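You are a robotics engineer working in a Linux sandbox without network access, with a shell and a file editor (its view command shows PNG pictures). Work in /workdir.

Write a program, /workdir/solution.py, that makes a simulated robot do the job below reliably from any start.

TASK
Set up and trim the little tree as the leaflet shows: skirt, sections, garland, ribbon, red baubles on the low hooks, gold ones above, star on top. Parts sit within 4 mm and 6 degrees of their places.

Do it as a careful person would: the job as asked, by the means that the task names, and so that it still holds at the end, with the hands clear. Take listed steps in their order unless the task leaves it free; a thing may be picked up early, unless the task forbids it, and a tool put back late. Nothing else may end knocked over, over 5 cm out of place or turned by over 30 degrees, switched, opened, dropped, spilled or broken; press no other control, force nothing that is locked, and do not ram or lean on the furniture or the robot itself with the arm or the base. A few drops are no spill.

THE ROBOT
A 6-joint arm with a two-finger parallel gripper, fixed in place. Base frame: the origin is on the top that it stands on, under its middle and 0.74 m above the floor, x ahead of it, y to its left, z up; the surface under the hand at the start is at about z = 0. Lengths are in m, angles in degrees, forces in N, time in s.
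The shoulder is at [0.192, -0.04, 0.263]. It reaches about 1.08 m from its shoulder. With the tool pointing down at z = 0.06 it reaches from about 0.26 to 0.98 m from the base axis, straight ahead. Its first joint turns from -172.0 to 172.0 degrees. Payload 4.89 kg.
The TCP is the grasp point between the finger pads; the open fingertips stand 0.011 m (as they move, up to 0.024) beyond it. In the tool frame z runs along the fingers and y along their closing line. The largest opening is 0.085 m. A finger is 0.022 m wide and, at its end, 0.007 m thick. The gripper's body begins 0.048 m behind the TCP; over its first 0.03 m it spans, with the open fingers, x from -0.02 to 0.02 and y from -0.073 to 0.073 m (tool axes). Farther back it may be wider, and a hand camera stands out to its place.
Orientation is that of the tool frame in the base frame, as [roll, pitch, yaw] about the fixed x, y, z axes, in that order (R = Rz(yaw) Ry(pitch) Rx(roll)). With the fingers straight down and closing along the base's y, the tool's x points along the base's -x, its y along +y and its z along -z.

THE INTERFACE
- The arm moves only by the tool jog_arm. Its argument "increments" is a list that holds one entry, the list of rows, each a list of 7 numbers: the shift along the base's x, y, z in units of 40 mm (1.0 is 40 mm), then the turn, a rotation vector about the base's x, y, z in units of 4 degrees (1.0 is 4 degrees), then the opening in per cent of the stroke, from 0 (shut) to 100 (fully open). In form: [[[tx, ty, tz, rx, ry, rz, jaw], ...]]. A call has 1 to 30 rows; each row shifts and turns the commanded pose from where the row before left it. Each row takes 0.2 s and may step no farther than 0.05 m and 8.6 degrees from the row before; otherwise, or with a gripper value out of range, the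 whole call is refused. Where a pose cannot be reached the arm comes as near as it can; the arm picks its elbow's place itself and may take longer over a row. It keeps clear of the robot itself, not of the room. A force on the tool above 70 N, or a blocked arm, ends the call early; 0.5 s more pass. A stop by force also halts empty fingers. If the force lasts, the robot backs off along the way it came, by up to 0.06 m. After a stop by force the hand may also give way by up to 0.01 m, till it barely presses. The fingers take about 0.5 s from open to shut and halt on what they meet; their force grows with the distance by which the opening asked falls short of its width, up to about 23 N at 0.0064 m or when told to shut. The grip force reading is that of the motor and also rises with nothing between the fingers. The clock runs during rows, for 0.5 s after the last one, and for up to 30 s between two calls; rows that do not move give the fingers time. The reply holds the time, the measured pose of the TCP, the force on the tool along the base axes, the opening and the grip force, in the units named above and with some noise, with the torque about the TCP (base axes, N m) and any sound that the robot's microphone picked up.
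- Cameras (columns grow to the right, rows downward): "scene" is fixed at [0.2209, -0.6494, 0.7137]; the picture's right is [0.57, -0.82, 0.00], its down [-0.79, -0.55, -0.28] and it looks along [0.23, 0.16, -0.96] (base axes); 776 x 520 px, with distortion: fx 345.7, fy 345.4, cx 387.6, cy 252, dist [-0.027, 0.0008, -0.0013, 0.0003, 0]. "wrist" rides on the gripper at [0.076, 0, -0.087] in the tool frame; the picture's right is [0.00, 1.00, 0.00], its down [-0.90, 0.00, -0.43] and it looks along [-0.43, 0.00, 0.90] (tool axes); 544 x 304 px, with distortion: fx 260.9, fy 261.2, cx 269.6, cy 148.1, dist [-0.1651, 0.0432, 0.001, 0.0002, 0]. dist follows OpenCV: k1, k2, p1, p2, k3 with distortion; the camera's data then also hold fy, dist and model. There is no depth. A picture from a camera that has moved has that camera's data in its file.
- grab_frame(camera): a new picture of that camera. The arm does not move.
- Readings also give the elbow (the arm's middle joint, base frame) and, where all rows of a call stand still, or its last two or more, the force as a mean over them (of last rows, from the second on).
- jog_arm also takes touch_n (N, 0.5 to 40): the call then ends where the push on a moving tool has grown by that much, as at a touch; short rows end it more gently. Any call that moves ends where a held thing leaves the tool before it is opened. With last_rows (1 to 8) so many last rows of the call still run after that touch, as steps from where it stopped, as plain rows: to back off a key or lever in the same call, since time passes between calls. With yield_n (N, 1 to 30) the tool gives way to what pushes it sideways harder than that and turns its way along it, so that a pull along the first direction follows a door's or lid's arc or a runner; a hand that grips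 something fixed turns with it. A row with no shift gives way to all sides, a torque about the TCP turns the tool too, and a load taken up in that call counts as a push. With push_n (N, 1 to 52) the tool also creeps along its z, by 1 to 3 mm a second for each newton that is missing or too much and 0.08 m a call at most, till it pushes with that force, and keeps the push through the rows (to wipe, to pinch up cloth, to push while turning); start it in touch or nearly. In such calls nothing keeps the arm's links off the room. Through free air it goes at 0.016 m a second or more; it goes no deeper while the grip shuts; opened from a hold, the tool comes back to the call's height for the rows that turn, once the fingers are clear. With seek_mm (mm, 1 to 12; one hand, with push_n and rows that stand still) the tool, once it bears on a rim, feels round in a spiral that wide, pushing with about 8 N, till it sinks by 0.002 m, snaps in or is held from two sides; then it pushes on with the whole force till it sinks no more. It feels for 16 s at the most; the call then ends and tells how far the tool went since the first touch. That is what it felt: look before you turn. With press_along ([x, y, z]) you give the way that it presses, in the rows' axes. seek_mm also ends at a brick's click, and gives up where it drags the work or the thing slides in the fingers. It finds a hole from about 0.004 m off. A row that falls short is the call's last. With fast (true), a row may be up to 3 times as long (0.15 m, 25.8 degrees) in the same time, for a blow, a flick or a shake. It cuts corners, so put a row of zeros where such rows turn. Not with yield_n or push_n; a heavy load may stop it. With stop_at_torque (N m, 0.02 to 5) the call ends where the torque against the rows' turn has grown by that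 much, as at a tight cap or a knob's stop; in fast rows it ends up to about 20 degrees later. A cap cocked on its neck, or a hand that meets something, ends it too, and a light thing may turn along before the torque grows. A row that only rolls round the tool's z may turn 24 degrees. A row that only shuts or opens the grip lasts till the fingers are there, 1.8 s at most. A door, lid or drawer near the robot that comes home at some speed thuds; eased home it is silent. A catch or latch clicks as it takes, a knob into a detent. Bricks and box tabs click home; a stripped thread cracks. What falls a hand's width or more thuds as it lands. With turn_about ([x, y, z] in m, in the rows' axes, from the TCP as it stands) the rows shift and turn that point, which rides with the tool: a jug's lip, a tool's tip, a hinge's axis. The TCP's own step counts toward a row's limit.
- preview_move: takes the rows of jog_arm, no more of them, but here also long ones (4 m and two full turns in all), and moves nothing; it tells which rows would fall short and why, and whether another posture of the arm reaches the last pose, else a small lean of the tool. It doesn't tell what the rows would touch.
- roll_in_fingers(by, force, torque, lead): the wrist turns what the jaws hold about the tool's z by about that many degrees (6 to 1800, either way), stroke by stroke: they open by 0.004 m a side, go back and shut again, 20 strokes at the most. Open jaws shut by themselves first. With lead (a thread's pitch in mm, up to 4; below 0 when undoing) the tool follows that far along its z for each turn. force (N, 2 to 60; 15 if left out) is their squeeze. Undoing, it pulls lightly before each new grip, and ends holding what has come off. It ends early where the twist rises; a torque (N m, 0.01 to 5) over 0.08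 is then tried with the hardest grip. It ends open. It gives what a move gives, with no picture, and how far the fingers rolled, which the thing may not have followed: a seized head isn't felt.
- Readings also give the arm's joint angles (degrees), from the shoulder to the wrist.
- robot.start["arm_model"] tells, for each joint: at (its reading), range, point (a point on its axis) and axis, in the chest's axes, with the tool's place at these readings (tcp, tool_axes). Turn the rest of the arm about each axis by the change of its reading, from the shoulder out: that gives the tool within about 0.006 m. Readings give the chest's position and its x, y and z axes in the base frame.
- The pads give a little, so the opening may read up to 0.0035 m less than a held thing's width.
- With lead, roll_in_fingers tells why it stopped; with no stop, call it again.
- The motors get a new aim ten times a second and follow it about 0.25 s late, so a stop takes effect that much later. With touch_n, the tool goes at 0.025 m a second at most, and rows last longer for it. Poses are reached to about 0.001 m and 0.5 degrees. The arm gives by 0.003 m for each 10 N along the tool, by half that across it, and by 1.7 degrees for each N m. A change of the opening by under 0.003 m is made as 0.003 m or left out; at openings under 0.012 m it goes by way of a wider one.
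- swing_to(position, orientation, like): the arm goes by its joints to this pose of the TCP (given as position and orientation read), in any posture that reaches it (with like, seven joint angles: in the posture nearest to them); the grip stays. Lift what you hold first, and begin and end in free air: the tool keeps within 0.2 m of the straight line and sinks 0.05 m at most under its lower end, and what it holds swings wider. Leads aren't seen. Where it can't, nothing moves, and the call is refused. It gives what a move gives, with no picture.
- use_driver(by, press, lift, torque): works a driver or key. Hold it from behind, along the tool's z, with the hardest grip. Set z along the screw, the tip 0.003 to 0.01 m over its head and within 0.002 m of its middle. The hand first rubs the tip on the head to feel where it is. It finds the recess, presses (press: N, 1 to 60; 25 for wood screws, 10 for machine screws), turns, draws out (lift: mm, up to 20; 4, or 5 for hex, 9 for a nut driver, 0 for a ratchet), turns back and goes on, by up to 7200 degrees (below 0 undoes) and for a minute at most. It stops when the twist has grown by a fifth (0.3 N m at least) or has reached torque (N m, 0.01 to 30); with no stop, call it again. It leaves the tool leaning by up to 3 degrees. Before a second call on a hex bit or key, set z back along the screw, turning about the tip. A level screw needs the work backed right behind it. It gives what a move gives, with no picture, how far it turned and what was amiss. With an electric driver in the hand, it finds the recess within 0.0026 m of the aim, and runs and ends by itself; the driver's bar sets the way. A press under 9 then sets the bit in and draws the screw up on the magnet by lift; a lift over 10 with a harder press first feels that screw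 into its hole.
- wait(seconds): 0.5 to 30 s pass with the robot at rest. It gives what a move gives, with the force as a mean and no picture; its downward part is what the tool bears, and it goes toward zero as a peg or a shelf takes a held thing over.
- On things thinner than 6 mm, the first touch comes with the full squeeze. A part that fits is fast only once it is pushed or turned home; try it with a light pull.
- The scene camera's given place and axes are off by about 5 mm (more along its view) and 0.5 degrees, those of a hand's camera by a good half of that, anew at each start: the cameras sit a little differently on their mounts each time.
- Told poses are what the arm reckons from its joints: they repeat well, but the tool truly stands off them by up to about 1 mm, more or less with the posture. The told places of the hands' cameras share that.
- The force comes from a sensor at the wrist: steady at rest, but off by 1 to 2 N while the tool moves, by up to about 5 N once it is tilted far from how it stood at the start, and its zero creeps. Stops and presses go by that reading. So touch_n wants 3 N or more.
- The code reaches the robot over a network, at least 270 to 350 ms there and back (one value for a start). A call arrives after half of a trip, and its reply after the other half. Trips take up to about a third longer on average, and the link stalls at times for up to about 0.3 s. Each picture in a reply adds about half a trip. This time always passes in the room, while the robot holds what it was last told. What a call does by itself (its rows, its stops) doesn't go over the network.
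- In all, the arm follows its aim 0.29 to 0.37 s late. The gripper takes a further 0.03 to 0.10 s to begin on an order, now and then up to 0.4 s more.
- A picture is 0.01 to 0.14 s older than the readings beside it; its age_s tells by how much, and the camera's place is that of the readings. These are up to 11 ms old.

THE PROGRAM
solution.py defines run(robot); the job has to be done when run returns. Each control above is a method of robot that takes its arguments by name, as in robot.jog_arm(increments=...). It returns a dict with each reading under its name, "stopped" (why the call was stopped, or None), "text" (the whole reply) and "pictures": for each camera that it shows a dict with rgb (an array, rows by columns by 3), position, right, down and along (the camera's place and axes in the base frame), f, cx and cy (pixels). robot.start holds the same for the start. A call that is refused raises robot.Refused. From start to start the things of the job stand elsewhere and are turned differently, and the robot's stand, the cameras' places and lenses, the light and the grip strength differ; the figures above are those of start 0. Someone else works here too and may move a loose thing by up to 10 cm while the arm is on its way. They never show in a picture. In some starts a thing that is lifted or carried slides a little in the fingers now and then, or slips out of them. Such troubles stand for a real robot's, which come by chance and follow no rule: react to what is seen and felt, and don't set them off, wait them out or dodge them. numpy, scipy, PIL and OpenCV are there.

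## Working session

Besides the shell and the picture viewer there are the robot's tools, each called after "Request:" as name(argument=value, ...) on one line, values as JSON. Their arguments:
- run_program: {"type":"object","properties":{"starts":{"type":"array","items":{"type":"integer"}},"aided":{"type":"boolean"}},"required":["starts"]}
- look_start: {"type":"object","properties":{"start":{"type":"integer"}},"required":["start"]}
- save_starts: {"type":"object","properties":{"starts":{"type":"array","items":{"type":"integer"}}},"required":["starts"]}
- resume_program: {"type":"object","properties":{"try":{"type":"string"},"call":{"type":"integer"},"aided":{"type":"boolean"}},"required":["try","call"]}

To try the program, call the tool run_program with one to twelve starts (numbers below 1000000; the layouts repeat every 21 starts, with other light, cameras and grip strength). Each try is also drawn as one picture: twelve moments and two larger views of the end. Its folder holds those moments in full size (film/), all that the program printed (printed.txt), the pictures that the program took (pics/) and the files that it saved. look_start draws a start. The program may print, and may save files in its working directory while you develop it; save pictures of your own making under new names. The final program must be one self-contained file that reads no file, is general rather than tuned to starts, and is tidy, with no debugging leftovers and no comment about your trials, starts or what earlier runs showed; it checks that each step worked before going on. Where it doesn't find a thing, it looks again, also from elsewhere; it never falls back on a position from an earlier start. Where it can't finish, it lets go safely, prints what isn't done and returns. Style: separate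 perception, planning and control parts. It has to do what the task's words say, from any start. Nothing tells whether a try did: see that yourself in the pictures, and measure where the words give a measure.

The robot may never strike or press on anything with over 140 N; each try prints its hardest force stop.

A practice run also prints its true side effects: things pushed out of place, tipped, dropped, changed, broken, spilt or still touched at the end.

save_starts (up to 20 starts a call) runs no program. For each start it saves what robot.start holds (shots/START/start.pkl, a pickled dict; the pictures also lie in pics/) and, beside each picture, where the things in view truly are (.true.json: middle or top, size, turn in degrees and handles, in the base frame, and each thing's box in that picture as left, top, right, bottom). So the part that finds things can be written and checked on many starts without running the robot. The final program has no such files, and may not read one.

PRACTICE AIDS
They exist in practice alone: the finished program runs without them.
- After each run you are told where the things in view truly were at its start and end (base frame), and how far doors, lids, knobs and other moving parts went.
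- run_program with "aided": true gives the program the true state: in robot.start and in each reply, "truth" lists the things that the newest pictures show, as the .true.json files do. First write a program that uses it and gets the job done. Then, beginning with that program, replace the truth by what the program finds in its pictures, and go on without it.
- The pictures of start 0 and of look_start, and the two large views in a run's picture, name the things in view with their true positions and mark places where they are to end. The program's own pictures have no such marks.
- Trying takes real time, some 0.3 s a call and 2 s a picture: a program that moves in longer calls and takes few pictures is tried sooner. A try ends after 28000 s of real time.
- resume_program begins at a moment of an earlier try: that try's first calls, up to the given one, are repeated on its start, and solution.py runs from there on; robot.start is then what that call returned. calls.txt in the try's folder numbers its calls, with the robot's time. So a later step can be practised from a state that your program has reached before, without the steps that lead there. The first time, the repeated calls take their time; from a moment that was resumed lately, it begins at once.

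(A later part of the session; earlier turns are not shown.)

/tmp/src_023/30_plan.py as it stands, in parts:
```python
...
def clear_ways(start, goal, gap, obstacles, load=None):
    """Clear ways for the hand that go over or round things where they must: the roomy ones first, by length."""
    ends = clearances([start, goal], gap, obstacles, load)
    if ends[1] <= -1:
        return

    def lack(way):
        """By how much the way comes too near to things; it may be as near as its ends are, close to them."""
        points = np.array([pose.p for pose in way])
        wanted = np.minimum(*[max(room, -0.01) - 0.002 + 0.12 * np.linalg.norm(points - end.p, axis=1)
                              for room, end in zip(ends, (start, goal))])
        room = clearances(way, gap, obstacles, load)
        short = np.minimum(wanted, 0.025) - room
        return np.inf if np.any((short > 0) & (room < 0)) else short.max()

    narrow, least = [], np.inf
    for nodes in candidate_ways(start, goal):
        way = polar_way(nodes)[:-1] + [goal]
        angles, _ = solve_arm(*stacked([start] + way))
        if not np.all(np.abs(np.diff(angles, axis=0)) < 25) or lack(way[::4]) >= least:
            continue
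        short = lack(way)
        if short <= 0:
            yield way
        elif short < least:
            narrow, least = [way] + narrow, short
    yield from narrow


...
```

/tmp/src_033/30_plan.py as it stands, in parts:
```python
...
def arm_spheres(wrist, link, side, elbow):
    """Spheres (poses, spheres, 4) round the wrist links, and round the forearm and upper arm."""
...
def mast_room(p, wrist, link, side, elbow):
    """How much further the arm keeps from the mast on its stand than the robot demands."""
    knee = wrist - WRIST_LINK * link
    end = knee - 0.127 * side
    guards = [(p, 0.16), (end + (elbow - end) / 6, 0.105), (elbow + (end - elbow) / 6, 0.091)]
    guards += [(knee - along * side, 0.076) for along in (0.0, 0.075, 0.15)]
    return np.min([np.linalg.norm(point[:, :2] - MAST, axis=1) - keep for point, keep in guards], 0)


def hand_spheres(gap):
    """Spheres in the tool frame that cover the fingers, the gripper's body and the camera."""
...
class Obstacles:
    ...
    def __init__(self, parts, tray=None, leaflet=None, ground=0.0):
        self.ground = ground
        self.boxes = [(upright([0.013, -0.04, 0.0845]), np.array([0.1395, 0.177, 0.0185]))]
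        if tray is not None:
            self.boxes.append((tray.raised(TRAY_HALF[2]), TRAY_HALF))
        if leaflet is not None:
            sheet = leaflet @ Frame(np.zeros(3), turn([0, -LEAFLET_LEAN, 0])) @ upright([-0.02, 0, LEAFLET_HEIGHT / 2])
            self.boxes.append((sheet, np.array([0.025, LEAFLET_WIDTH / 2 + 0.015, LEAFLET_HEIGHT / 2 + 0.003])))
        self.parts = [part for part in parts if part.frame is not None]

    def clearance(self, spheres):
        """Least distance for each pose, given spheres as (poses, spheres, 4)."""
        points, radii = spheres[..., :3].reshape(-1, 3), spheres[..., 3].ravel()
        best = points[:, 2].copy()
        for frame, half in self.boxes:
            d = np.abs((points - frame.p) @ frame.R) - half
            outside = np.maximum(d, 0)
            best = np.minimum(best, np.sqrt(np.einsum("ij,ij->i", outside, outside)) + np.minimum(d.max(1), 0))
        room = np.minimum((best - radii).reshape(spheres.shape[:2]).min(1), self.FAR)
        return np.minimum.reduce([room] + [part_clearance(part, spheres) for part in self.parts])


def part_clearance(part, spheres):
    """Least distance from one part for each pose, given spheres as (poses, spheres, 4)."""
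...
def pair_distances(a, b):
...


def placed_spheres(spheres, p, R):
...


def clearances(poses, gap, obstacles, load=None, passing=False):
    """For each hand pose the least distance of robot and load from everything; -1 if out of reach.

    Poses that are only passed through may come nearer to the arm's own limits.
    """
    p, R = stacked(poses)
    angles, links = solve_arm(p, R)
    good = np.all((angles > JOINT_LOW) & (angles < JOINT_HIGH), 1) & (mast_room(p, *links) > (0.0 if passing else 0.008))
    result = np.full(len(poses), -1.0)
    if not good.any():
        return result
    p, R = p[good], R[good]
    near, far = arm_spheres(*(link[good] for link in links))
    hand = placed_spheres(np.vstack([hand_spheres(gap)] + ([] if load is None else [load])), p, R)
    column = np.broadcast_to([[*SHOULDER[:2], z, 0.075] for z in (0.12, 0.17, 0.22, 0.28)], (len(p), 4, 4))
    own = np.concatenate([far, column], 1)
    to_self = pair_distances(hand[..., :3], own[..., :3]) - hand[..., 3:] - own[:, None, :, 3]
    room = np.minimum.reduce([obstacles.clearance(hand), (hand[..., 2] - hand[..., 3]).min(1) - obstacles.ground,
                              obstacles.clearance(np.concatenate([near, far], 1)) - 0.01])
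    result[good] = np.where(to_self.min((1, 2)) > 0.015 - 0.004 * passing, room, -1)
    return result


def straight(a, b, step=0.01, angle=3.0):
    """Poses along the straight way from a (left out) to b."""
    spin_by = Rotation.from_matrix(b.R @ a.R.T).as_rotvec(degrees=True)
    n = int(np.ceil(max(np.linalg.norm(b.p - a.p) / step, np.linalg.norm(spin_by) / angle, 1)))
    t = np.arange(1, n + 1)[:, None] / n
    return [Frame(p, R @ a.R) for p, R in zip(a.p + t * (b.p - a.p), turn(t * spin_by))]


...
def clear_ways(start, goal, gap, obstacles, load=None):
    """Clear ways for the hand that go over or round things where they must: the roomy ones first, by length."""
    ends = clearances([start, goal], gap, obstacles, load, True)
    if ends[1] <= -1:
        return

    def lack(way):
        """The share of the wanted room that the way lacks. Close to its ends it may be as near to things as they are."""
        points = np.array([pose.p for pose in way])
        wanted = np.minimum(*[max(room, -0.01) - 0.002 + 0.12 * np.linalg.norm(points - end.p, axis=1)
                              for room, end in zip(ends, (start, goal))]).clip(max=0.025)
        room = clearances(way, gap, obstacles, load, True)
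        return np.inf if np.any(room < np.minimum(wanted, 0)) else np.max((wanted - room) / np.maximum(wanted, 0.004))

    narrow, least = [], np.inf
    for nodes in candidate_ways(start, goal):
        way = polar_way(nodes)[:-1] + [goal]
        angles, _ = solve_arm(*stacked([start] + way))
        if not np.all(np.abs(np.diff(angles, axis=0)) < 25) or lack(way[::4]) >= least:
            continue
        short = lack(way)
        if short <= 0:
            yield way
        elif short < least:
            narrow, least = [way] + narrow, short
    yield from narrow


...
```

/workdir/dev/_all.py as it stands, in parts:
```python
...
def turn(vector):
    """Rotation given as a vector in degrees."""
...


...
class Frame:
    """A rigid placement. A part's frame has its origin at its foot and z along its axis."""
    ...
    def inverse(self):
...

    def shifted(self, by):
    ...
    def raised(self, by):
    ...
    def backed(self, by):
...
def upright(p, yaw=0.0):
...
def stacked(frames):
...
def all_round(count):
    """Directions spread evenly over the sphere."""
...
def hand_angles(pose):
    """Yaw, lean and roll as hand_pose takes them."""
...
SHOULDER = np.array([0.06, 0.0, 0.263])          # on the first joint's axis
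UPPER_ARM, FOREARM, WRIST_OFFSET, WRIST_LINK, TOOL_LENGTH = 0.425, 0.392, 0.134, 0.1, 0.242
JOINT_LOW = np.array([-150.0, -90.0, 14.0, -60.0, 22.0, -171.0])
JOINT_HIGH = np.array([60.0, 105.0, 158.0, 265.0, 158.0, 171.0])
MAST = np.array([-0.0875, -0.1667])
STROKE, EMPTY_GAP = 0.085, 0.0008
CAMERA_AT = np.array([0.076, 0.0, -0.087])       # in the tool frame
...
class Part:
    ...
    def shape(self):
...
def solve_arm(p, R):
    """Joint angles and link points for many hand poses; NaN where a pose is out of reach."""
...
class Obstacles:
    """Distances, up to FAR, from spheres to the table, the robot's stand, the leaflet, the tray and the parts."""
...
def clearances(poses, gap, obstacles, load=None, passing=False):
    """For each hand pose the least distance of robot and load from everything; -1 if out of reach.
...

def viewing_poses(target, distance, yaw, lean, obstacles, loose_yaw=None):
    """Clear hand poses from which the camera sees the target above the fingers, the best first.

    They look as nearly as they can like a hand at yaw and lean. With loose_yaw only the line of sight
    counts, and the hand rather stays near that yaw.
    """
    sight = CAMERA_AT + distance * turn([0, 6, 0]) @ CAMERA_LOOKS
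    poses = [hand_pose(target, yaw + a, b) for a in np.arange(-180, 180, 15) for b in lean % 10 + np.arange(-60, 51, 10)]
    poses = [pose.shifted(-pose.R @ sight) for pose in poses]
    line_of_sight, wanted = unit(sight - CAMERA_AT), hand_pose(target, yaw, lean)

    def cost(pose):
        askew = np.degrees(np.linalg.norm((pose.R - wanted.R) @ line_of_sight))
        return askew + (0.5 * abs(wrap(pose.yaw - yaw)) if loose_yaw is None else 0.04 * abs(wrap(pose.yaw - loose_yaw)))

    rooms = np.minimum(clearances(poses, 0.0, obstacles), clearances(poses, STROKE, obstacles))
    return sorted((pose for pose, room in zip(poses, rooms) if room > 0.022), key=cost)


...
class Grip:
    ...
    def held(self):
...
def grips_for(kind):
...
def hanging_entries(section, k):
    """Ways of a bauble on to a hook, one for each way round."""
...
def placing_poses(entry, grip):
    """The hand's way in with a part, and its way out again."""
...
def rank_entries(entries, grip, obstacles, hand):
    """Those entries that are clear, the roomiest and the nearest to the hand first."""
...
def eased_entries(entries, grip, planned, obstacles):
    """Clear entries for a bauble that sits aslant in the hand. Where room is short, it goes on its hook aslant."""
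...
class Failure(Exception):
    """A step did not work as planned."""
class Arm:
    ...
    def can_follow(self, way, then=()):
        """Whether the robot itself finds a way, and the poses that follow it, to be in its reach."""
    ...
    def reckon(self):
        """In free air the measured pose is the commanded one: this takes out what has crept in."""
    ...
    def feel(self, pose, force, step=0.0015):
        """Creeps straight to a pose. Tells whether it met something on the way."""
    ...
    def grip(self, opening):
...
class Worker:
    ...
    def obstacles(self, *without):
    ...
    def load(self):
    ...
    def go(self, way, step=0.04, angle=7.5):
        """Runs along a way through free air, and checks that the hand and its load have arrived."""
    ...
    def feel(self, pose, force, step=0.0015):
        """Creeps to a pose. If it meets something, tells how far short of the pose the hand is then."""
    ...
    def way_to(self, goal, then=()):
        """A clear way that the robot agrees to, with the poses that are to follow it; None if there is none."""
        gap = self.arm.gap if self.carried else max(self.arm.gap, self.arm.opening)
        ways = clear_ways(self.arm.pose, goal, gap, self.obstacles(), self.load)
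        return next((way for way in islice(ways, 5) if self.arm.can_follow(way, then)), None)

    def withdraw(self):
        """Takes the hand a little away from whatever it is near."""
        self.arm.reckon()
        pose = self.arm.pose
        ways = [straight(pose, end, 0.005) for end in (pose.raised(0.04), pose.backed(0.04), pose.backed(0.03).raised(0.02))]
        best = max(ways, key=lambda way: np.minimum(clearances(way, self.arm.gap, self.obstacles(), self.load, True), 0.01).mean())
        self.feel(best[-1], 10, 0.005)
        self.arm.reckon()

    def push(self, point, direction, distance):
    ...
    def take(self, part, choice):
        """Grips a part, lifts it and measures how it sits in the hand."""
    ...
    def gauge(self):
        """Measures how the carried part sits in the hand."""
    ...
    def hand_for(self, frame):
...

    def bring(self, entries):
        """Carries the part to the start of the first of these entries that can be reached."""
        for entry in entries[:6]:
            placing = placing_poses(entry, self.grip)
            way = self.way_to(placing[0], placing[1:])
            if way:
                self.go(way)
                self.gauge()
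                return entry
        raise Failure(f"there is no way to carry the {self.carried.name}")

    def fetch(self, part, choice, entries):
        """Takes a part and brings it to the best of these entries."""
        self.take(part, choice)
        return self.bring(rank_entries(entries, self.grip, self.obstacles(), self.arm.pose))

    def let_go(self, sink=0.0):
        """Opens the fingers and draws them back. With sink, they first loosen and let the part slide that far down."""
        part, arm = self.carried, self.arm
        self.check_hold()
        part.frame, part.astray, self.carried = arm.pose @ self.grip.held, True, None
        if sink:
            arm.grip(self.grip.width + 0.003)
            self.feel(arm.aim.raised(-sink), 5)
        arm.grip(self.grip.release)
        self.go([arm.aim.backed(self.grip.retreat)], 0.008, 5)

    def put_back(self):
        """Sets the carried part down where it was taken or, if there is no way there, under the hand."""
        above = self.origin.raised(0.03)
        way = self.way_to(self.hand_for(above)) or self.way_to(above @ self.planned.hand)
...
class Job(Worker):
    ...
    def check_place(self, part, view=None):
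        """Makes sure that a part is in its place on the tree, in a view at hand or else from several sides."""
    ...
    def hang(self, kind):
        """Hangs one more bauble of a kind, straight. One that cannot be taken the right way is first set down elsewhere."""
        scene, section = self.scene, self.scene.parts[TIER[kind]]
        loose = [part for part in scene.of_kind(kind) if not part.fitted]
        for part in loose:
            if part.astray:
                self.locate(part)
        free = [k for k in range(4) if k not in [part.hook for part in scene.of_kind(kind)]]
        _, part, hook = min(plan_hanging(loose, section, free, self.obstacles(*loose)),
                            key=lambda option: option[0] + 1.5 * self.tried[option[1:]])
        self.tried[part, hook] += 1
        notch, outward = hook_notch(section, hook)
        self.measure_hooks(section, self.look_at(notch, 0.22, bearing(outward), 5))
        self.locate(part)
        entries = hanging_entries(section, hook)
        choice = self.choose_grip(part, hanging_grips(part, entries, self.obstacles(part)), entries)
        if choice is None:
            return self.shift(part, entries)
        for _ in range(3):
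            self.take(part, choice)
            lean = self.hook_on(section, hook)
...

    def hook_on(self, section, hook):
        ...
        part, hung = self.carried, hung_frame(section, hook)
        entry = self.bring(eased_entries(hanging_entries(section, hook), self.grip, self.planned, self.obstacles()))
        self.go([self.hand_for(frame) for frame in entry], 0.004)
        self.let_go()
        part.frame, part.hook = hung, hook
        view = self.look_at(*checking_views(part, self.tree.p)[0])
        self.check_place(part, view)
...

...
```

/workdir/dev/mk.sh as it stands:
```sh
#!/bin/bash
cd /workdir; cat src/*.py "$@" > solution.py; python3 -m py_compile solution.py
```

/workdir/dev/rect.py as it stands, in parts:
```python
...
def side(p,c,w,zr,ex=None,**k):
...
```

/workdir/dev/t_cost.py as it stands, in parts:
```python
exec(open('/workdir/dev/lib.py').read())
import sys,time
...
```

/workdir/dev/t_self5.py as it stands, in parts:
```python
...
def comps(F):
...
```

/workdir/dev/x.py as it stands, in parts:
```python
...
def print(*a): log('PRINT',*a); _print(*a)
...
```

```bash
cd /workdir; sed -n 205,216p runs/033_start43/log.txt | cut -c1-170; grep -n "grip gold\|gold_bring_gauge" runs/033_start43/log.txt; cat dev/t_cost.py; cat > /tmp/t.py <<'E'
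exec(open('/workdir/dev/lib.py').read())
import glob
d=pickle.load(open(glob.glob('/workdir/runs/033_start43/p071*')[0],'rb'))
P={n:Part(n,k,Frame(p,R),fitted=f) for n,(k,p,R,f) in d['parts'].items()}
ob=Obstacles([p for n,p in P.items() if n!='gold 2'],Frame(*d['tray']))
g=[g for g in grips_for('gold') if np.allclose(np.round(hand_angles(g.hand)),[-90,33,0])][0]
ch=Frame(np.array([-2.1,2.5,1.1])/1000,turn([0.8,4.8,1.1])); g2=replace(g,hand=(g.held@ch).inverse())
for k in range(4):
  for e in hanging_entries(P['middle'],k):
    for gg in (g,g2):
      pp=placing_poses(e,gg); a,l=solve_arm(*stacked(pp))
      c=clearances(pp,g.release,ob)
      if gg is g and c.min()<-0.003: break
      print(k,np.round(pp[0].p,3),np.round(1000*c),np.round(a[[0,3,6]]).astype(int).tolist())
    else: print(len(eased_entries([e],g2,g,ob)))
E
python3 /tmp/t.py
```

```text
     fix red OK 0.72/53 [ 0.2726 -0.1988  0.0335] yaw 88.2 tilt 2.3 err -2 -2 -2 y0 tilt 2/3 change [-1.5  2.  -0.5] [-1.3  1.9  1.3]
  # p066_red_bring_gauge t 599.1 hand [ 0.284 -0.34   0.074] [100.  34.   3.]
     fix red OK 0.56/47 [ 0.2866 -0.3508  0.0408] yaw -170.6 tilt 2.2 err 0 -3 -1 y-1 tilt 2/1 change [-0.1  0.9 -0.2] [ 0.5  2.5 -0.6]
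  # p067_red_hang_hook_on t 610.2 hand [ 0.282 -0.323  0.177] [100.  30.  -0.]
     hung 0.61 [-0.1  1.7  0.8] lat -0.4 err 0 -2 -1 y0 tilt 0/1
     fix red OK 0.61/65 [ 0.2923 -0.3826  0.0224] yaw -169.7 tilt 0.5 err 0 -2 -1 y0 tilt 0/1 
     lean -0.4 err -0 -1 -1 y0 tilt 0/1
== gold t 610.2 cpu 60
  # p068_gold_fit_hang t 617.5 hand [ 0.211 -0.517  0.27 ] [-170.    5.    0.]
     fix middle OK 0.43/34 [ 0.3119 -0.4998  0.1445] yaw 9.5 tilt 0.0 err -1 -2 0 y-0 tilt 0/0 
  # p069_gold_locate_sight t 622.0 hand [ 0.278 -0.229  0.152] [-165.  -20.   -0.]
     fix tray OK 0.67/169 [ 0.2345 -0.2421 -0.    ] yaw 86.4 tilt 0.0  
217:   grip gold bauble 2 [-90.  33.  -0.] world [-4. 33. -0.]
241:   grip gold bauble 1 [-90.  33.  -0.] world [-4. 33. -0.]
265:   grip gold bauble 3 [-90.  33.  -0.] world [-3. 33. -0.]
289:   grip gold bauble 4 [-120.   49.    0.] world [-33.  49.  -0.]
297:  # p099_gold_bring_gauge t 892.3 hand [ 0.297 -0.362  0.146] [71. 48.  3.]
306:   grip gold bauble 1 [90. 33.  0.] world [ 1. 25.  5.]
315:  # p104_gold_bring_gauge t 933.3 hand [ 0.448 -0.478  0.147] [10. 34.  2.]
324:   grip gold bauble 2 [-105.   41.   -0.] world [-18.  27.   2.]
332:  # p109_gold_bring_gauge t 984.9 hand [ 0.329 -0.637  0.144] [-95.  41.   3.]
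341:   grip gold bauble 3 [90. 26. -0.] world [-4.  7. -1.]
358:   grip gold bauble 3 [-104.   29.    9.] world [-8. -0. -0.]
366:  # p121_gold_bring_gauge t 1096.9 hand [ 0.177 -0.517  0.146] [177.  28.  11.]
exec(open('/workdir/dev/lib.py').read())
import sys,time
for i in map(int,sys.argv[1:]):
    try: P,tray=layout(i)
    except Exception as e: print(i,'no shot'); continue
    t=time.time(); tr=[p for p in P.values() if p.kind in TRINKETS]
    c=[trimming_cost(upright(P['stand'].frame.p*[1,1,0],y),tr,tray,None) for y in np.arange(0,90,10.)]
    print(i,np.round(c,0),'%.0fs'%(time.time()-t),flush=True)
0 [ 0.444 -0.478  0.148] [23. 16. 11. 15. 16. 16. 19.] [[-53, 37, 88, 108, 119, 122], [-55, 36, 92, 113, 120, 119], [-53, 35, 86, 104, 119, 122]]
0 [ 0.447 -0.478  0.147] [24. 16. 12. 12. 13. 13. 17.] [[-54, 39, 84, 102, 116, 121], [-56, 38, 89, 107, 117, 119], [-54, 37, 81, 98, 116, 121]]
4
1 [ 0.29  -0.367  0.148] [23. 16. 11. 15. 16. 16. 19.] [[-74, 14, 151, 198, 94, 5], [-75, 20, 147, 200, 93, 5], [-74, 5, 150, 188, 94, 6]]
1 [ 0.29  -0.365  0.147] [24. 16. 12. 12. 13. 13. 17.] [[-70, 14, 150, 195, 100, 7], [-71, 20, 146, 197, 100, 6], [-69, 6, 148, 185, 101, 8]]
4
2 [ 0.179 -0.522  0.148] [23. 16. 11. 15. 16. 16. 19.] [[-105, 22, 114, 120, 60, -119], [-102, 23, 116, 126, 60, -115], [-105, 18, 112, 115, 60, -119]]
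2 [ 0.177 -0.522  0.147] [-1000.    16.    12.    12.    13.    13.    17.] [[-106, 20, 118, 128, 59, -119], [-103, 22, 120, 133, 58, -115], [-106, 16, 117, 122, 59, -119]]
0
```

```bash
cd /workdir; cat > /tmp/t.py <<'E'
__name__='x'
GAP=0.085
exec(open('/workdir/dev/t_self5.py').read())
OKS=[f for f,a in zip(OKS,solve_arm(*stacked(OKS))[0]) if np.isfinite(a).all()]
def feats(F):
    p,R=stacked(F); a,(wrist,link,side,elbow)=solve_arm(p,R); knee=wrist-WRIST_LINK*link; end=knee-0.127*side
    pts={'tcp':p,'k0':knee,'k1':knee-0.075*side,'k2':knee-0.15*side,'wrist':wrist,'h1':p-0.1*R[:,:,2]}
    for t in (1/6,0.5,5/6): pts['f%.2f'%t]=end+t*(elbow-end)
    return {n:np.linalg.norm(v[:,:2]-MAST,axis=1) for n,v in pts.items()},a,pts
fb,ab,pb=feats([b[0] for b in B]); fo,ao,po=feats(OKS)
m=ab[:,0]<-100
names=list(fb); M=np.array([fb[n][m] for n in names]).T; lo=np.array([np.percentile(fo[n],0.05) for n in names])
best=np.argmin(M-lo,1)
for k,n in enumerate(names):
    v=M[best==k,k]; print('%-8s ok-min %.0f %.0f'%(n,1000*lo[k],1000*fo[n].min()),len(v),np.round(1000*np.percentile(v,[0,10,50,75,90,100])) if len(v) else '')
for n in ('f0.17','f0.50','f0.83'):
    k=names.index(n); i=np.where(best==k)[0]; i=i[np.argsort(pb[n][m][i,2])]
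    print(n,[(round(pb[n][m][j,2],2),round(1000*M[j,k])) for j in i[::max(1,len(i)//25)]])
E
python3 /tmp/t.py | sed 's/np.float64//g'
```

```text
tcp      ok-min 132 125 2 [132. 138. 162. 177. 186. 193.]
k0       ok-min 175 156 0 
k1       ok-min 138 123 34 [123. 134. 162. 175. 209. 228.]
k2       ok-min 71 68 20 [ 68.  69.  71.  87.  98. 116.]
wrist    ok-min 117 77 7 [ 77.  77. 126. 171. 237. 289.]
h1       ok-min 139 111 4 [168. 175. 195. 213. 241. 260.]
f0.17    ok-min 99 96 114 [ 96.  99. 101. 102. 103. 131.]
f0.50    ok-min 71 67 13 [67. 68. 71. 74. 77. 79.]
f0.83    ok-min 87 84 89 [ 84.  87.  88.  89.  96. 116.]
f0.17 [((0.26), 112), ((0.28), 101), ((0.3), 121), ((0.32), 99), ((0.34), 126), ((0.35), 101), ((0.36), 101), ((0.37), 102), ((0.37), 102), ((0.38), 100), ((0.39), 101), ((0.4), 103), ((0.41), 103), ((0.41), 101), ((0.42), 102), ((0.42), 100), ((0.44), 102), ((0.45), 101), ((0.46), 113), ((0.48), 102), ((0.5), 100), ((0.51), 100), ((0.52), 96), ((0.52), 118), ((0.53), 99), ((0.55), 103), ((0.57), 101), ((0.59), 103), ((0.64), 102)]
f0.50 [((0.53), 74), ((0.53), 68), ((0.56), 69), ((0.57), 72), ((0.57), 74), ((0.58), 70), ((0.58), 67), ((0.58), 75), ((0.59), 69), ((0.62), 69), ((0.62), 77), ((0.63), 79), ((0.63), 71)]
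f0.83 [((0.53), 116), ((0.55), 88), ((0.55), 87), ((0.56), 90), ((0.57), 87), ((0.57), 88), ((0.57), 89), ((0.58), 88), ((0.58), 86), ((0.58), 88), ((0.59), 96), ((0.59), 89), ((0.59), 98), ((0.59), 88), ((0.59), 89), ((0.6), 93), ((0.6), 87), ((0.6), 89), ((0.6), 88), ((0.61), 87), ((0.61), 88), ((0.61), 87), ((0.61), 88), ((0.62), 86), ((0.62), 86), ((0.62), 89), ((0.63), 88), ((0.63), 102), ((0.63), 89), ((0.64), 88)]
```

```bash
cd /workdir; (python3 dev/t_cost.py 0 4 6 7 > /tmp/c1.txt & python3 dev/t_cost.py 9 13 14 19 > /tmp/c2.txt; wait); cat /tmp/c1.txt /tmp/c2.txt; grep -n "passing\|, True)" src/3*.py src/5*.py | grep -i "clearances\|passing"
cat > /tmp/ed.py <<'E'
exec(open('/workdir/dev/ed.py').read())
sub('10','''JOINT_LOW = np.array([-150.0, -90.0, 14.0, -60.0, 22.0, -171.0])
JOINT_HIGH = np.array([60.0, 105.0, 158.0, 265.0, 158.0, 171.0])
MAST = np.array([-0.0875, -0.1667])
''','''JOINT_LOW = np.array([-154.0, -94.0, 10.0, -64.0, 18.0, -177.0])
JOINT_HIGH = np.array([64.0, 109.0, 160.0, 269.0, 150.0, 177.0])
MAST = np.array([-0.0875, -0.1667])
PLATE = upright([0.013, -0.04, 0.0845]), np.array([0.1395, 0.177, 0.0185])       # that the arm stands on: middle and half size
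COLUMN = np.array([[*SHOULDER[:2], z, 0.075] for z in (0.12, 0.17, 0.22, 0.28)])
''')
sub('30','''    guards = [(p, 0.16), (end + (elbow - end) / 6, 0.105), (elbow + (end - elbow) / 6, 0.091)]
    guards += [(knee - along * side, 0.076) for along in (0.0, 0.075, 0.15)]
''','''    guards = [(p, 0.16)] + [(knee - along * side, 0.076) for along in (0.0, 0.075, 0.15)]
    guards += [(end + share * (elbow - end), keep) for share, keep in ((1 / 6, 0.105), (1 / 2, 0.076), (5 / 6, 0.091))]
''')
sub('30','''        self.boxes = [(upright([0.013, -0.04, 0.0845]), np.array([0.1395, 0.177, 0.0185]))]
''','''        self.boxes = [PLATE]
''')
sub('30','''        points, radii = spheres[..., :3].reshape(-1, 3), spheres[..., 3].ravel()
        best = points[:, 2].copy()
        for frame, half in self.boxes:
            d = np.abs((points - frame.p) @ frame.R) - half
            outside = np.maximum(d, 0)
            best = np.minimum(best, np.sqrt(np.einsum("ij,ij->i", outside, outside)) + np.minimum(d.max(1), 0))
        room = np.minimum((best - radii).reshape(spheres.shape[:2]).min(1), self.FAR)
        return np.minimum.reduce([room] + [part_clearance(part, spheres) for part in self.parts])

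''','''        rooms = [np.minimum((spheres[..., 2] - spheres[..., 3]).min(1), self.FAR)]
        rooms += [box_clearance(*box, spheres) for box in self.boxes] + [part_clearance(part, spheres) for part in self.parts]
        return np.minimum.reduce(rooms)


def box_clearance(frame, half, spheres):
    """Least distance from a box for each pose, given spheres as (poses, spheres, 4)."""
    d = np.abs((spheres[..., :3].reshape(-1, 3) - frame.p) @ frame.R) - half
    outside = np.maximum(d, 0)
    distances = np.sqrt(np.einsum("ij,ij->i", outside, outside)) + np.minimum(d.max(1), 0)
    return (distances.reshape(spheres.shape[:2]) - spheres[..., 3]).min(1)

''')
s=open('/workdir/src/30_plan.py').read()
a=s.index('def clearances('); b=s.index('def straight(')
new='''def sphere_clearance(a, b):
    return (pair_distances(a[..., :3], b[..., :3]) - a[..., 3:] - b[..., None, :, 3]).min((1, 2))


def body_room(hand, near, far):
    """How much further hand and arm keep from the rest of the robot than it demands."""
    return np.minimum.reduce([sphere_clearance(hand, far) - 0.01, sphere_clearance(hand, COLUMN) - 0.012,
                              sphere_clearance(near, COLUMN) - 0.024, box_clearance(*PLATE, hand) - 0.002,
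                              box_clearance(*PLATE, np.concatenate([near, far[:, :4]], 1)) - 0.025])


def clearances(poses, gap, obstacles, load=None):
    """For each hand pose the least distance of robot and load from everything; -1 if out of reach.

    Coming close to the robot's own limits, for which it reckons with open fingers, counts as a small distance.
    """
    p, R = stacked(poses)
    angles, links = solve_arm(p, R)
    slack = np.minimum(0.003 * np.minimum(angles - JOINT_LOW, JOINT_HIGH - angles).min(1), mast_room(p, *links))
    good, result = slack > 0, np.full(len(poses), -1.0)
    if not good.any():
        return result
    near, far = arm_spheres(*(link[good] for link in links))
    hand, open_hand = (placed_spheres(np.vstack([hand_spheres(g)] + ([] if load is None else [load])), p[good], R[good]) for g in (gap, STROKE))
    slack = np.minimum(slack[good], body_room(open_hand, near, far))
    room = np.minimum.reduce([obstacles.clearance(hand), (hand[..., 2] - hand[..., 3]).min(1) - obstacles.ground,
                              obstacles.clearance(np.concatenate([near, far], 1)) - 0.01, 2 * slack - 0.003])
    result[good] = np.where(slack > -0.004, room, -1)
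    return result


'''
open('/workdir/src/30_plan.py','w').write(s[:a]+new+s[b:])
sub('30','clearances([start, goal], gap, obstacles, load, True)','clearances([start, goal], gap, obstacles, load)')
sub('30','clearances(way, gap, obstacles, load, True)','clearances(way, gap, obstacles, load)')
sub('50','self.obstacles(), self.load, True)','self.obstacles(), self.load)')
E
python3 /tmp/ed.py
cat > /tmp/t.py <<'E'
__name__='x'
exec(open('/workdir/dev/t_self5.py').read())
OKS=[f for f,a in zip(OKS,solve_arm(*stacked(OKS))[0]) if np.isfinite(a).all()]
class No(Obstacles):
    def clearance(s,sp): return np.full(len(sp),0.05)
ob=No([],ground=-1)
b=(clearances([x[0] for x in B],0.035,ob)+0.003)/2; o=(clearances(OKS,0.035,ob)+0.003)/2
for t in (0,0.002,0.004,0.008,0.012): print(t,'missed',(b>t).sum(),'of',len(b),' ok refused %.2f'%(o<t).mean())
cb,ab=comps([x[0] for x in B]); names=[n for n in cb if n!='neck-knee']; co,_=comps(OKS); lo=np.array([np.percentile(co[n],0.1) for n in names]);M=np.array([cb[n] for n in names]).T
for i in np.where(b>0.004)[0]: print(np.round(ab[i]).astype(int),'mine %.0f'%(1000*b[i]),' '.join('%s %.0f'%(names[j],1000*M[i,j]) for j in np.argsort(M[i]-lo)[:3]))
E
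python3 /tmp/t.py;  (python3 dev/t_cost.py 0 4 6 7 > /tmp/c1.txt & python3 dev/t_cost.py 9 13 14 19 > /tmp/c2.txt; wait); cat /tmp/c1.txt /tmp/c2.txt
```

```text
0 [24. 22. 22. 21. 21. 21. 22. 23. 24.] 29s
4 [23. 24. 23. 23. 23. 24. 24. 23. 23.] 24s
6 [32. 32. 32. 33. 33. 33. 34. 33. 33.] 27s
7 [22. 22. 22. 23. 23. 23. 23. 23. 22.] 23s
9 [ 25.  24.  24.  24.  24.  76. 127.  29.  26.] 25s
13 [ 27.  26.  24.  24.  24.  76. 126.  28.  24.] 23s
14 [28. 28. 30. 80. 31. 80. 80. 30. 29.] 28s
19 [31. 31. 30. 76. 31. 77. 77. 31. 31.] 27s
src/30_plan.py:132:def clearances(poses, gap, obstacles, load=None, passing=False):
src/30_plan.py:139:    good = np.all((angles > JOINT_LOW) & (angles < JOINT_HIGH), 1) & (mast_room(p, *links) > (0.0 if passing else 0.008))
src/30_plan.py:151:    result[good] = np.where(to_self.min((1, 2)) > 0.015 - 0.004 * passing, room, -1)
src/30_plan.py:217:    ends = clearances([start, goal], gap, obstacles, load, True)
src/30_plan.py:226:        room = clearances(way, gap, obstacles, load, True)
src/50_worker.py:62:        best = max(ways, key=lambda way: np.minimum(clearances(way, self.arm.gap, self.obstacles(), self.load, True), 0.01).mean())
0 missed 139 of 533  ok refused 0.08
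0.002 missed 75 of 533  ok refused 0.10
0.004 missed 26 of 533  ok refused 0.13
0.008 missed 11 of 533  ok refused 0.19
0.012 missed 8 of 533  ok refused 0.26
[ -58   47  156  251  140 -147] mine 8 neck-fore 25 body-fore 22 neck-upper 18
[-118   42  103   98   31   37] mine 22 neck-fore 62 mast 25 body-knee 99
[-112   32   89   62   79  -11] mine 11 mast 11 neck-fore 78 body-knee 74
[-62  49 155 233 121  49] mine 14 w-col 76 fore-box 41 body-box 33
[-79 -33 149  93 106 -35] mine 5 cam-col 28 body-upper 26 tips-upper 28
[ -55  -12  158  113   91 -159] mine 7 body-col 43 q3 36 knee-col 34
[-111   29   94   57   93   -1] mine 4 mast 4 neck-fore 80 body-knee 65
[-31  -6 133  61 120 167] mine 5 tips-col 10 body-knee 44 body-col 76
[-114   35  109  113   40 -124] mine 6 mast 6 neck-fore 64 body-knee 96
[-61  50 155 245 116  27] mine 10 fore-box 37 neck-upper 25 w-col 79
[-125  -32  146  111   33   83] mine 12 neck-fore 63 mast 12 q3 96
[-112   31   93   99   80   20] mine 7 mast 7 neck-fore 78 body-knee 73
[-112   31   99   72   81   -2] mine 5 mast 5 neck-fore 79 body-knee 73
[-112   30   63   20   57   17] mine 11 mast 11 neck-fore 70 body-knee 88
[-118  -18  153  144   96 -109] mine 5 mast 5 w-col 92 q3 58
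[-104   45  158  242  122 -147] mine 6 w-box 44 neck-upper 16 w-col 70
[-112   33  109  106   82 -169] mine 4 mast 4 neck-fore 79 body-knee 72
[  5   1 154 120 132 147] mine 15 body-col 54 tips-col 44 body-knee 35
[-119  -33  149   94   76   34] mine 4 tips-upper 25 body-upper 24 cam-upper 37
[-63  43 159 226  85 -22] mine 4 w-col 67 q3 32 knee-col 28
[-79  -6 146  94 102  -5] mine 17 tips-col 28 cam-col 56 cam-upper 27
[-113   34   95   41   44    9] mine 14 neck-fore 66 mast 14 body-knee 94
[-113   35   97   83   26 -147] mine 17 neck-fore 61 mast 17 body-knee 100
[-115   38  109   84  105  171] mine 5 mast 5 body-knee 55 neck-fore 76
[-22  13 129 154 146  66] mine 13 tips-fore 64 tips-knee 55 body-knee 27
[ -45  -71  154  102  101 -103] mine 4 body-col 36 body-upper 17 neck-col 105
0 [23. 21. 22. 21. 21. 21. 21. 23. 24.] 31s
4 [23. 24. 23. 23. 23. 24. 24. 23. 23.] 27s
6 [25. 26. 26. 26. 26. 26. 26. 29. 26.] 31s
7 [22. 22. 22. 23. 23. 23. 23. 22. 22.] 24s
9 [26. 26. 24. 24. 24. 75. 77. 29. 27.] 25s
13 [27. 25. 24. 24. 24. 75. 77. 24. 24.] 26s
14 [28. 28. 31. 80. 33. 36. 80. 34. 33.] 33s
19 [32. 33. 30. 32. 30. 32. 77. 32. 32.] 29s
```

```bash
cd /workdir; cat > /tmp/ed.py <<'E'
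exec(open('/workdir/dev/ed.py').read())
sub('50','''        """Takes the hand a little away from whatever it is near."""
        self.arm.reckon()
        pose = self.arm.pose
        ways = [straight(pose, end, 0.005) for end in (pose.raised(0.04), pose.backed(0.04), pose.backed(0.03).raised(0.02))]
        best = max(ways, key=lambda way: np.minimum(clearances(way, self.arm.gap, self.obstacles(), self.load), 0.01).mean())
        self.feel(best[-1], 10, 0.005)
        self.arm.reckon()
''','''        """Takes the hand a little away from whatever it is near."""
        self.arm.reckon()
        ways = withdrawing_ways(self.arm.pose, self.arm.gap, self.obstacles(), self.load)
        if way := next(filter(self.arm.can_follow, ways), None):
            self.feel(way[-1], 10, 0.005)
            self.arm.reckon()
''')
sub('30','''def viewing_poses(''','''def withdrawing_ways(pose, gap, obstacles, load):
    """Short ways out of a narrow place, the best first: up or back, or else to a side."""
    outwards = [pose.raised(0.04), pose.backed(0.04), pose.backed(0.03).raised(0.02)]
    for ends in (outwards, [pose.shifted(0.03 * direction) for direction in all_round(30)[:16]]):
        ways = [straight(pose, end, 0.005) for end in ends]
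        yield from sorted(ways, key=lambda way: -np.minimum(clearances(way, gap, obstacles, load), 0.01).mean())


def viewing_poses(''')
sub('50','''    def bring(self, entries):
        """Carries the part to the start of the first of these entries that can be reached."""
        for entry in entries[:6]:
            placing = placing_poses(entry, self.grip)
            way = self.way_to(placing[0], placing[1:])
            if way:
                self.go(way)
                self.gauge()
                return entry
        raise Failure(f"there is no way to carry the {self.carried.name}")

    def fetch(self, part, choice, entries):
        """Takes a part and brings it to the best of these entries."""
        self.take(part, choice)
        return self.bring(rank_entries(entries, self.grip, self.obstacles(), self.arm.pose))
''','''    def carry(self, entries):
        """Carries the part to the start of the first of these entries that can be reached."""
        for entry in entries[:6]:
            placing = placing_poses(entry, self.grip)
            if way := self.way_to(placing[0], placing[1:]):
                self.go(way)
                return entry
        raise Failure(f"there is no way to carry the {self.carried.name}")

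    def bring(self, ranked_entries):
        """Carries the part to an entry that is still clear once it is known how the part sits in the hand there."""
        for _ in range(3):
            entry = self.carry(ranked_entries())
            self.gauge()
            placing = placing_poses(entry, self.grip)
            if clearances(placing, self.grip.release, self.obstacles()).min() > -0.005 and self.arm.can_follow(placing):
                return entry
        raise Failure(f"there is no room to set the {self.carried.name} in")

    def fetch(self, part, choice, entries):
        """Takes a part and brings it to the best of these entries."""
        self.take(part, choice)
        return self.bring(lambda: rank_entries(entries, self.grip, self.obstacles(), self.arm.pose))
''')
sub('50','''        self.go([arm.aim.backed(self.grip.retreat)], 0.008, 5)
''','''        try:
            self.go([arm.aim.backed(self.grip.retreat)], 0.008, 5)
        except Failure:
            self.withdraw()
''')
sub('55','''        for part in loose:
            if part.astray:
''','''        for part in loose:
            if part.hook is not None:
                return self.check_place(part)
            if part.astray:
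''')
sub('55','''        entry = self.bring(eased_entries(hanging_entries(section, hook), self.grip, self.planned, self.obstacles()))
        self.go([self.hand_for(frame) for frame in entry], 0.004)
        self.let_go()
        part.frame, part.hook = hung, hook
''','''        entry = self.bring(lambda: eased_entries(hanging_entries(section, hook), self.grip, self.planned, self.obstacles()))
        threading = [self.hand_for(frame) for frame in entry]
        try:
            self.go(threading, 0.004)
            self.let_go()
        finally:
            if self.carried:
                self.go(threading[1::-1], 0.004)
            else:
                part.frame, part.hook = hung, hook
''')
E
python3 /tmp/ed.py; dev/mk.sh dev/x.py; python3 -c "import solution"
```

```text
(no output)
```

Request:
run_program(starts=[56,55,51,61,43,40], aided=true)

```text
start 56: the program ran to its end; ended at 1197 s after 581 calls; force stops 0; side effects: none; picture: runs/038_start56/film.png
truly, at the start (base frame, m): little tree stand middle [0.287, -0.516, 0.047], turned 98.0 degrees; mini red bauble middle [0.261, -0.399, 0.034], turned 88.0 degrees; mini red bauble middle [0.262, -0.353, 0.034], turned 88.0 degrees; large tree section middle [0.341, -0.907, 0.047], turned 97.0 degrees; mini red bauble middle [0.264, -0.307, 0.034], turned 88.0 degrees; mini red bauble middle [0.265, -0.261, 0.034], turned 88.0 degrees; small tree section middle [0.46, -0.059, 0.05], turned 82.0 degrees; mini gold bauble middle [0.215, -0.398, 0.034], turned 88.0 degrees; mini gold bauble middle [0.216, -0.352, 0.034], turned 88.0 degrees; wired bead garland middle [0.224, -0.665, 0.005], turned 86.0 degrees; mini gold bauble middle [0.218, -0.306, 0.034], turned 88.0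 degrees; mini gold bauble middle [0.219, -0.26, 0.034], turned 88.0 degrees; middle tree section middle [0.425, -0.285, 0.044], turned 90.0 degrees; wired ribbon hoop middle [0.253, -0.069, 0.009], turned 72.0 degrees; star topper middle [0.244, -0.21, 0.049], turned 88.0 degrees; little tree skirt middle [0.453, -0.66, 0.022], turned 91.0 degrees
truly, at the end (base frame, m): mini red bauble middle [0.167, -0.503, 0.051], turned 86.0 degrees; mini red bauble middle [0.299, -0.396, 0.051], turned -9.0 degrees; large tree section middle [0.287, -0.516, 0.117], turned 84.0 degrees; mini red bauble middle [0.407, -0.527, 0.051], turned 84.0 degrees; small tree section middle [0.288, -0.516, 0.262], turned 66.0 degrees; mini gold bauble middle [0.192, -0.507, 0.125], turned 86.0 degrees; wired bead garland middle [0.285, -0.517, 0.11], turned 52.0 degrees; mini gold bauble middle [0.383, -0.524, 0.125], turned 85.0 degrees; mini gold bauble middle [0.296, -0.42, 0.125], turned 174.0 degrees; middle tree section middle [0.287, -0.515, 0.188], turned 85.0 degrees; wired ribbon hoop middle [0.287, -0.515, 0.184], turned 101.0 degrees; star topper middle [0.287, -0.515, 0.333], turned -7.0 degrees; little tree skirt middle [0.286, -0.515, 0.023], turned 97.0 degrees
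Trouble: the large section slipped out of the fingers.
Trouble: there is no way to carry the red bauble 2.
The tree is set up and trimmed.

start 55: the program ran to its end; ended at 1355 s after 609 calls; force stops 0; side effects: none; picture: runs/038_start55/film.png
truly, at the start (base frame, m): little tree stand middle [0.281, -0.496, 0.047], turned 66.0 degrees; mini red bauble middle [0.196, -0.348, 0.034], turned 72.0 degrees; mini red bauble middle [0.21, -0.304, 0.034], turned 72.0 degrees; large tree section middle [0.37, -0.919, 0.047], turned 87.0 degrees; mini red bauble middle [0.224, -0.26, 0.034], turned 72.0 degrees; mini red bauble middle [0.238, -0.216, 0.034], turned 72.0 degrees; small tree section middle [0.459, -0.058, 0.05], turned 104.0 degrees; mini gold bauble middle [0.152, -0.334, 0.034], turned 72.0 degrees; mini gold bauble middle [0.166, -0.29, 0.034], turned 72.0 degrees; wired bead garland middle [0.23, -0.681, 0.005], turned 81.0 degrees; mini gold bauble middle [0.18, -0.246, 0.034], turned 72.0 degrees; mini gold bauble middle [0.194, -0.202, 0.034], turned 72.0 degrees; middle tree section middle [0.431, -0.29, 0.044], turned 90.0 degrees; wired ribbon hoop middle [0.202, -0.036, 0.009], turned 65.0 degrees; star topper middle [0.231, -0.161, 0.049], turned 72.0 degrees; little tree skirt middle [0.435, -0.675, 0.022], turned 90.0 degrees
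truly, at the end (base frame, m): mini red bauble middle [0.168, -0.456, 0.051], turned -110.0 degrees; mini red bauble middle [0.395, -0.537, 0.051], turned 70.0 degrees; large tree section middle [0.281, -0.497, 0.117], turned 70.0 degrees; mini red bauble middle [0.322, -0.384, 0.051], turned 160.0 degrees; small tree section middle [0.281, -0.497, 0.262], turned 109.0 degrees; mini gold bauble middle [0.192, -0.465, 0.125], turned -108.0 degrees; mini gold bauble middle [0.372, -0.529, 0.125], turned 70.0 degrees; wired bead garland middle [0.282, -0.497, 0.11], turned -148.0 degrees; mini gold bauble middle [0.314, -0.407, 0.125], turned 161.0 degrees; middle tree section middle [0.282, -0.497, 0.188], turned 70.0 degrees; wired ribbon hoop middle [0.28, -0.496, 0.184], turned 136.0 degrees; star topper middle [0.281, -0.497, 0.333], turned 69.0 degrees; little tree skirt middle [0.281, -0.497, 0.023], turned 87.0 degrees
The tree is set up and trimmed.

start 51: the program ran to its end; ended at 3830 s after 1735 calls; force stops 0; side effects: none; picture: runs/038_start51/film.png
truly, at the start (base frame, m): little tree stand middle [0.292, -0.491, 0.047], turned 113.0 degrees; mini red bauble middle [0.21, -0.36, 0.034], turned 96.0 degrees; mini red bauble middle [0.205, -0.314, 0.034], turned 96.0 degrees; large tree section middle [0.296, -0.923, 0.047], turned 109.0 degrees; mini red bauble middle [0.2, -0.268, 0.034], turned 96.0 degrees; mini red bauble middle [0.196, -0.223, 0.034], turned 96.0 degrees; small tree section middle [0.449, -0.056, 0.05], turned 96.0 degrees; mini gold bauble middle [0.165, -0.365, 0.034], turned 96.0 degrees; mini gold bauble middle [0.16, -0.319, 0.034], turned 96.0 degrees; wired bead garland middle [0.222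, -0.662, 0.005], turned 91.0 degrees; mini gold bauble middle [0.155, -0.273, 0.034], turned 96.0 degrees; mini gold bauble middle [0.15, -0.228, 0.034], turned 96.0 degrees; middle tree section middle [0.405, -0.273, 0.044], turned 86.0 degrees; wired ribbon hoop middle [0.187, -0.064, 0.009], turned 93.0 degrees; star topper middle [0.167, -0.175, 0.049], turned 96.0 degrees; little tree skirt middle [0.43, -0.671, 0.022], turned 89.0 degrees
truly, at the end (base frame, m): mini red bauble middle [0.4, -0.438, 0.051], turned 116.0 degrees; large tree section middle [0.292, -0.491, 0.117], turned 117.0 degrees; mini red bauble middle [0.184, -0.545, 0.051], turned -64.0 degrees; mini red bauble middle [0.238, -0.384, 0.051], turned -152.0 degrees; small tree section middle [0.244, -0.733, 0.031], turned -149.0 degrees; mini gold bauble middle [0.377, -0.446, 0.125], turned -62.0 degrees; mini gold bauble middle [0.208, -0.537, 0.125], turned -61.0 degrees; wired bead garland middle [0.292, -0.492, 0.109], turned 87.0 degrees; mini gold bauble middle [0.247, -0.407, 0.125], turned -152.0 degrees; middle tree section middle [0.293, -0.492, 0.188], turned 118.0 degrees; wired ribbon hoop middle [0.28, -0.516, 0.185], turned 0.0 degrees; star topper middle [0.352, -0.221, 0.008], turned 110.0 degrees; little tree skirt middle [0.292, -0.491, 0.023], turned 93.0 degrees; bauble holder middle [0.18, -0.268, 0.014], turned 94.0 degrees
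Trouble: the star does not slide home.
Trouble: the gold bauble 1 is not in its place.
Trouble: the hand met something on its way to the gold bauble 1.
Trouble: the red bauble 3 is not in its place.
Trouble: there is nothing under the star.
Trouble: the gold bauble 3 is not in its place.
Trouble: the gold bauble 3 cannot be made out.
Trouble: the gold bauble 3 cannot be made out.
Trouble: the gold bauble 3 cannot be made out.
Trouble: the gold bauble 3 cannot be made out.
Trouble: the gold bauble 3 cannot be made out.
Trouble: the gold bauble 3 cannot be made out.
Trouble: the gold bauble 3 cannot be made out.
Trouble: the gold bauble 3 cannot be made out.
Trouble: the gold bauble 3 cannot be made out.
Trouble: the gold bauble 3 cannot be made out.
Giving up: the same step keeps failing.
Not in place: gold bauble 3, star.

start 61: the program ran to its end; ended at 1057 s after 495 calls; force stops 0; side effects: none; picture: runs/038_start61/film.png
truly, at the start (base frame, m): little tree stand middle [0.312, -0.466, 0.047], turned 89.0 degrees; large tree section middle [0.353, -0.92, 0.047], turned 110.0 degrees; mini red bauble middle [0.215, -0.284, 0.034], turned 92.0 degrees; mini red bauble middle [0.213, -0.238, 0.034], turned 92.0 degrees; small tree section middle [0.468, -0.058, 0.05], turned 104.0 degrees; wired bead garland middle [0.213, -0.661, 0.005], turned 92.0 degrees; mini gold bauble middle [0.169, -0.285, 0.034], turned 92.0 degrees; mini gold bauble middle [0.167, -0.239, 0.034], turned 92.0 degrees; middle tree section middle [0.436, -0.28, 0.044], turned 91.0 degrees; wired ribbon hoop middle [0.285, -0.048, 0.009], turned 109.0 degrees; star topper middle [0.189, -0.188, 0.049], turned 92.0 degrees; little tree skirt middle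 [0.39, -0.66, 0.022], turned 86.0 degrees; bauble holder middle [0.192, -0.284, 0.014], turned 92.0 degrees
truly, at the end (base frame, m): mini red bauble middle [0.271, -0.353, 0.051], turned 22.0 degrees; mini red bauble middle [0.425, -0.425, 0.051], turned 110.0 degrees; large tree section middle [0.312, -0.467, 0.117], turned 110.0 degrees; mini red bauble middle [0.354, -0.579, 0.051], turned 22.0 degrees; mini red bauble middle [0.198, -0.508, 0.051], turned -70.0 degrees; small tree section middle [0.312, -0.466, 0.262], turned 103.0 degrees; mini gold bauble middle [0.402, -0.433, 0.125], turned -70.0 degrees; mini gold bauble middle [0.28, -0.377, 0.125], turned -160.0 degrees; wired bead garland middle [0.311, -0.466, 0.11], turned 172.0 degrees; mini gold bauble middle [0.223, -0.5, 0.125], turned -70.0 degrees; mini gold bauble middle [0.345, -0.557, 0.125], turned 21.0 degrees; middle tree section middle [0.312, -0.467, 0.188], turned 110.0 degrees; wired ribbon hoop middle [0.312, -0.466, 0.184], turned -31.0 degrees; star topper middle [0.312, -0.466, 0.333], turned -71.0 degrees; little tree skirt middle [0.311, -0.467, 0.023], turned 91.0 degrees
The tree is set up and trimmed.

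start 43: the program ran to its end; ended at 1032 s after 503 calls; force stops 0; side effects: none; picture: runs/038_start43/film.png
truly, at the start (base frame, m): little tree stand middle [0.313, -0.498, 0.047], turned 68.0 degrees; mini red bauble middle [0.255, -0.326, 0.034], turned 88.0 degrees; mini red bauble middle [0.257, -0.281, 0.034], turned 88.0 degrees; large tree section middle [0.304, -0.911, 0.047], turned 99.0 degrees; mini red bauble middle [0.259, -0.235, 0.034], turned 88.0 degrees; mini red bauble middle [0.26, -0.189, 0.034], turned 88.0 degrees; small tree section middle [0.456, -0.054, 0.05], turned 88.0 degrees; mini gold bauble middle [0.209, -0.325, 0.034], turned 88.0 degrees; mini gold bauble middle [0.211, -0.279, 0.034], turned 88.0 degrees; wired bead garland middle [0.231, -0.659, 0.005], turned 91.0 degrees; mini gold bauble middle [0.213, -0.233, 0.034], turned 88.0 degrees; mini gold bauble middle [0.214, -0.187, 0.034], turned 88.0 degrees; middle tree section middle [0.43, -0.266, 0.044], turned 90.0 degrees; wired ribbon hoop middle [0.293, -0.023, 0.009], turned 82.0 degrees; star topper middle [0.239, -0.138, 0.049], turned 88.0 degrees; little tree skirt middle [0.408, -0.669, 0.022], turned 91.0 degrees
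truly, at the end (base frame, m): mini red bauble middle [0.236, -0.406, 0.051], turned -137.0 degrees; mini red bauble middle [0.221, -0.576, 0.051], turned -45.0 degrees; large tree section middle [0.313, -0.498, 0.117], turned 130.0 degrees; mini red bauble middle [0.405, -0.42, 0.051], turned 131.0 degrees; mini red bauble middle [0.392, -0.59, 0.051], turned 40.0 degrees; small tree section middle [0.313, -0.498, 0.262], turned 93.0 degrees; mini gold bauble middle [0.386, -0.436, 0.125], turned 130.0 degrees; mini gold bauble middle [0.375, -0.571, 0.125], turned 40.0 degrees; wired bead garland middle [0.314, -0.497, 0.109], turned 102.0 degrees; mini gold bauble middle [0.251, -0.425, 0.125], turned -141.0 degrees; mini gold bauble middle [0.241, -0.56, 0.125], turned -50.0 degrees; middle tree section middle [0.313, -0.498, 0.188], turned 130.0 degrees; wired ribbon hoop middle [0.313, -0.498, 0.184], turned 127.0 degrees; star topper middle [0.313, -0.498, 0.333], turned 40.0 degrees; little tree skirt middle [0.313, -0.497, 0.023], turned 86.0 degrees
Trouble: there is no way to carry the red bauble 2.
The tree is set up and trimmed.

start 40: the program ran to its end; ended at 1134 s after 535 calls; force stops 0; side effects: none; picture: runs/038_start40/film.png
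truly, at the start (base frame, m): little tree stand middle [0.312, -0.466, 0.047], turned 89.0 degrees; mini red bauble middle [0.218, -0.376, 0.034], turned 92.0 degrees; mini red bauble middle [0.216, -0.33, 0.034], turned 92.0 degrees; large tree section middle [0.353, -0.92, 0.047], turned 110.0 degrees; mini red bauble middle [0.215, -0.284, 0.034], turned 92.0 degrees; mini red bauble middle [0.213, -0.238, 0.034], turned 92.0 degrees; small tree section middle [0.468, -0.058, 0.05], turned 104.0 degrees; mini gold bauble middle [0.172, -0.377, 0.034], turned 92.0 degrees; mini gold bauble middle [0.17, -0.331, 0.034], turned 92.0 degrees; wired bead garland middle [0.213, -0.661, 0.005], turned 92.0 degrees; mini gold bauble middle [0.169, -0.285, 0.034], turned 92.0 degrees; mini gold bauble middle [0.167, -0.239, 0.034], turned 92.0 degrees; middle tree section middle [0.436, -0.28, 0.044], turned 91.0 degrees; wired ribbon hoop middle [0.285, -0.048, 0.009], turned 109.0 degrees; star topper middle [0.189, -0.188, 0.049], turned 92.0 degrees; little tree skirt middle [0.39, -0.66, 0.022], turned 86.0 degrees
truly, at the end (base frame, m): mini red bauble middle [0.235, -0.375, 0.051], turned 39.0 degrees; mini red bauble middle [0.404, -0.388, 0.051], turned 129.0 degrees; large tree section middle [0.312, -0.467, 0.117], turned 130.0 degrees; mini red bauble middle [0.391, -0.558, 0.051], turned 41.0 degrees; small tree section middle [0.312, -0.466, 0.262], turned 80.0 degrees; mini gold bauble middle [0.239, -0.528, 0.125], turned 132.0 degrees; mini gold bauble middle [0.374, -0.539, 0.125], turned 40.0 degrees; wired bead garland middle [0.313, -0.467, 0.109], turned 146.0 degrees; mini gold bauble middle [0.25, -0.394, 0.125], turned -140.0 degrees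; mini gold bauble middle [0.385, -0.405, 0.125], turned 131.0 degrees; middle tree section middle [0.312, -0.466, 0.188], turned 130.0 degrees; wired ribbon hoop middle [0.313, -0.467, 0.184], turned -163.0 degrees; star topper middle [0.312, -0.466, 0.333], turned 41.0 degrees; little tree skirt middle [0.312, -0.466, 0.023], turned 91.0 degrees
The tree is set up and trimmed.
```

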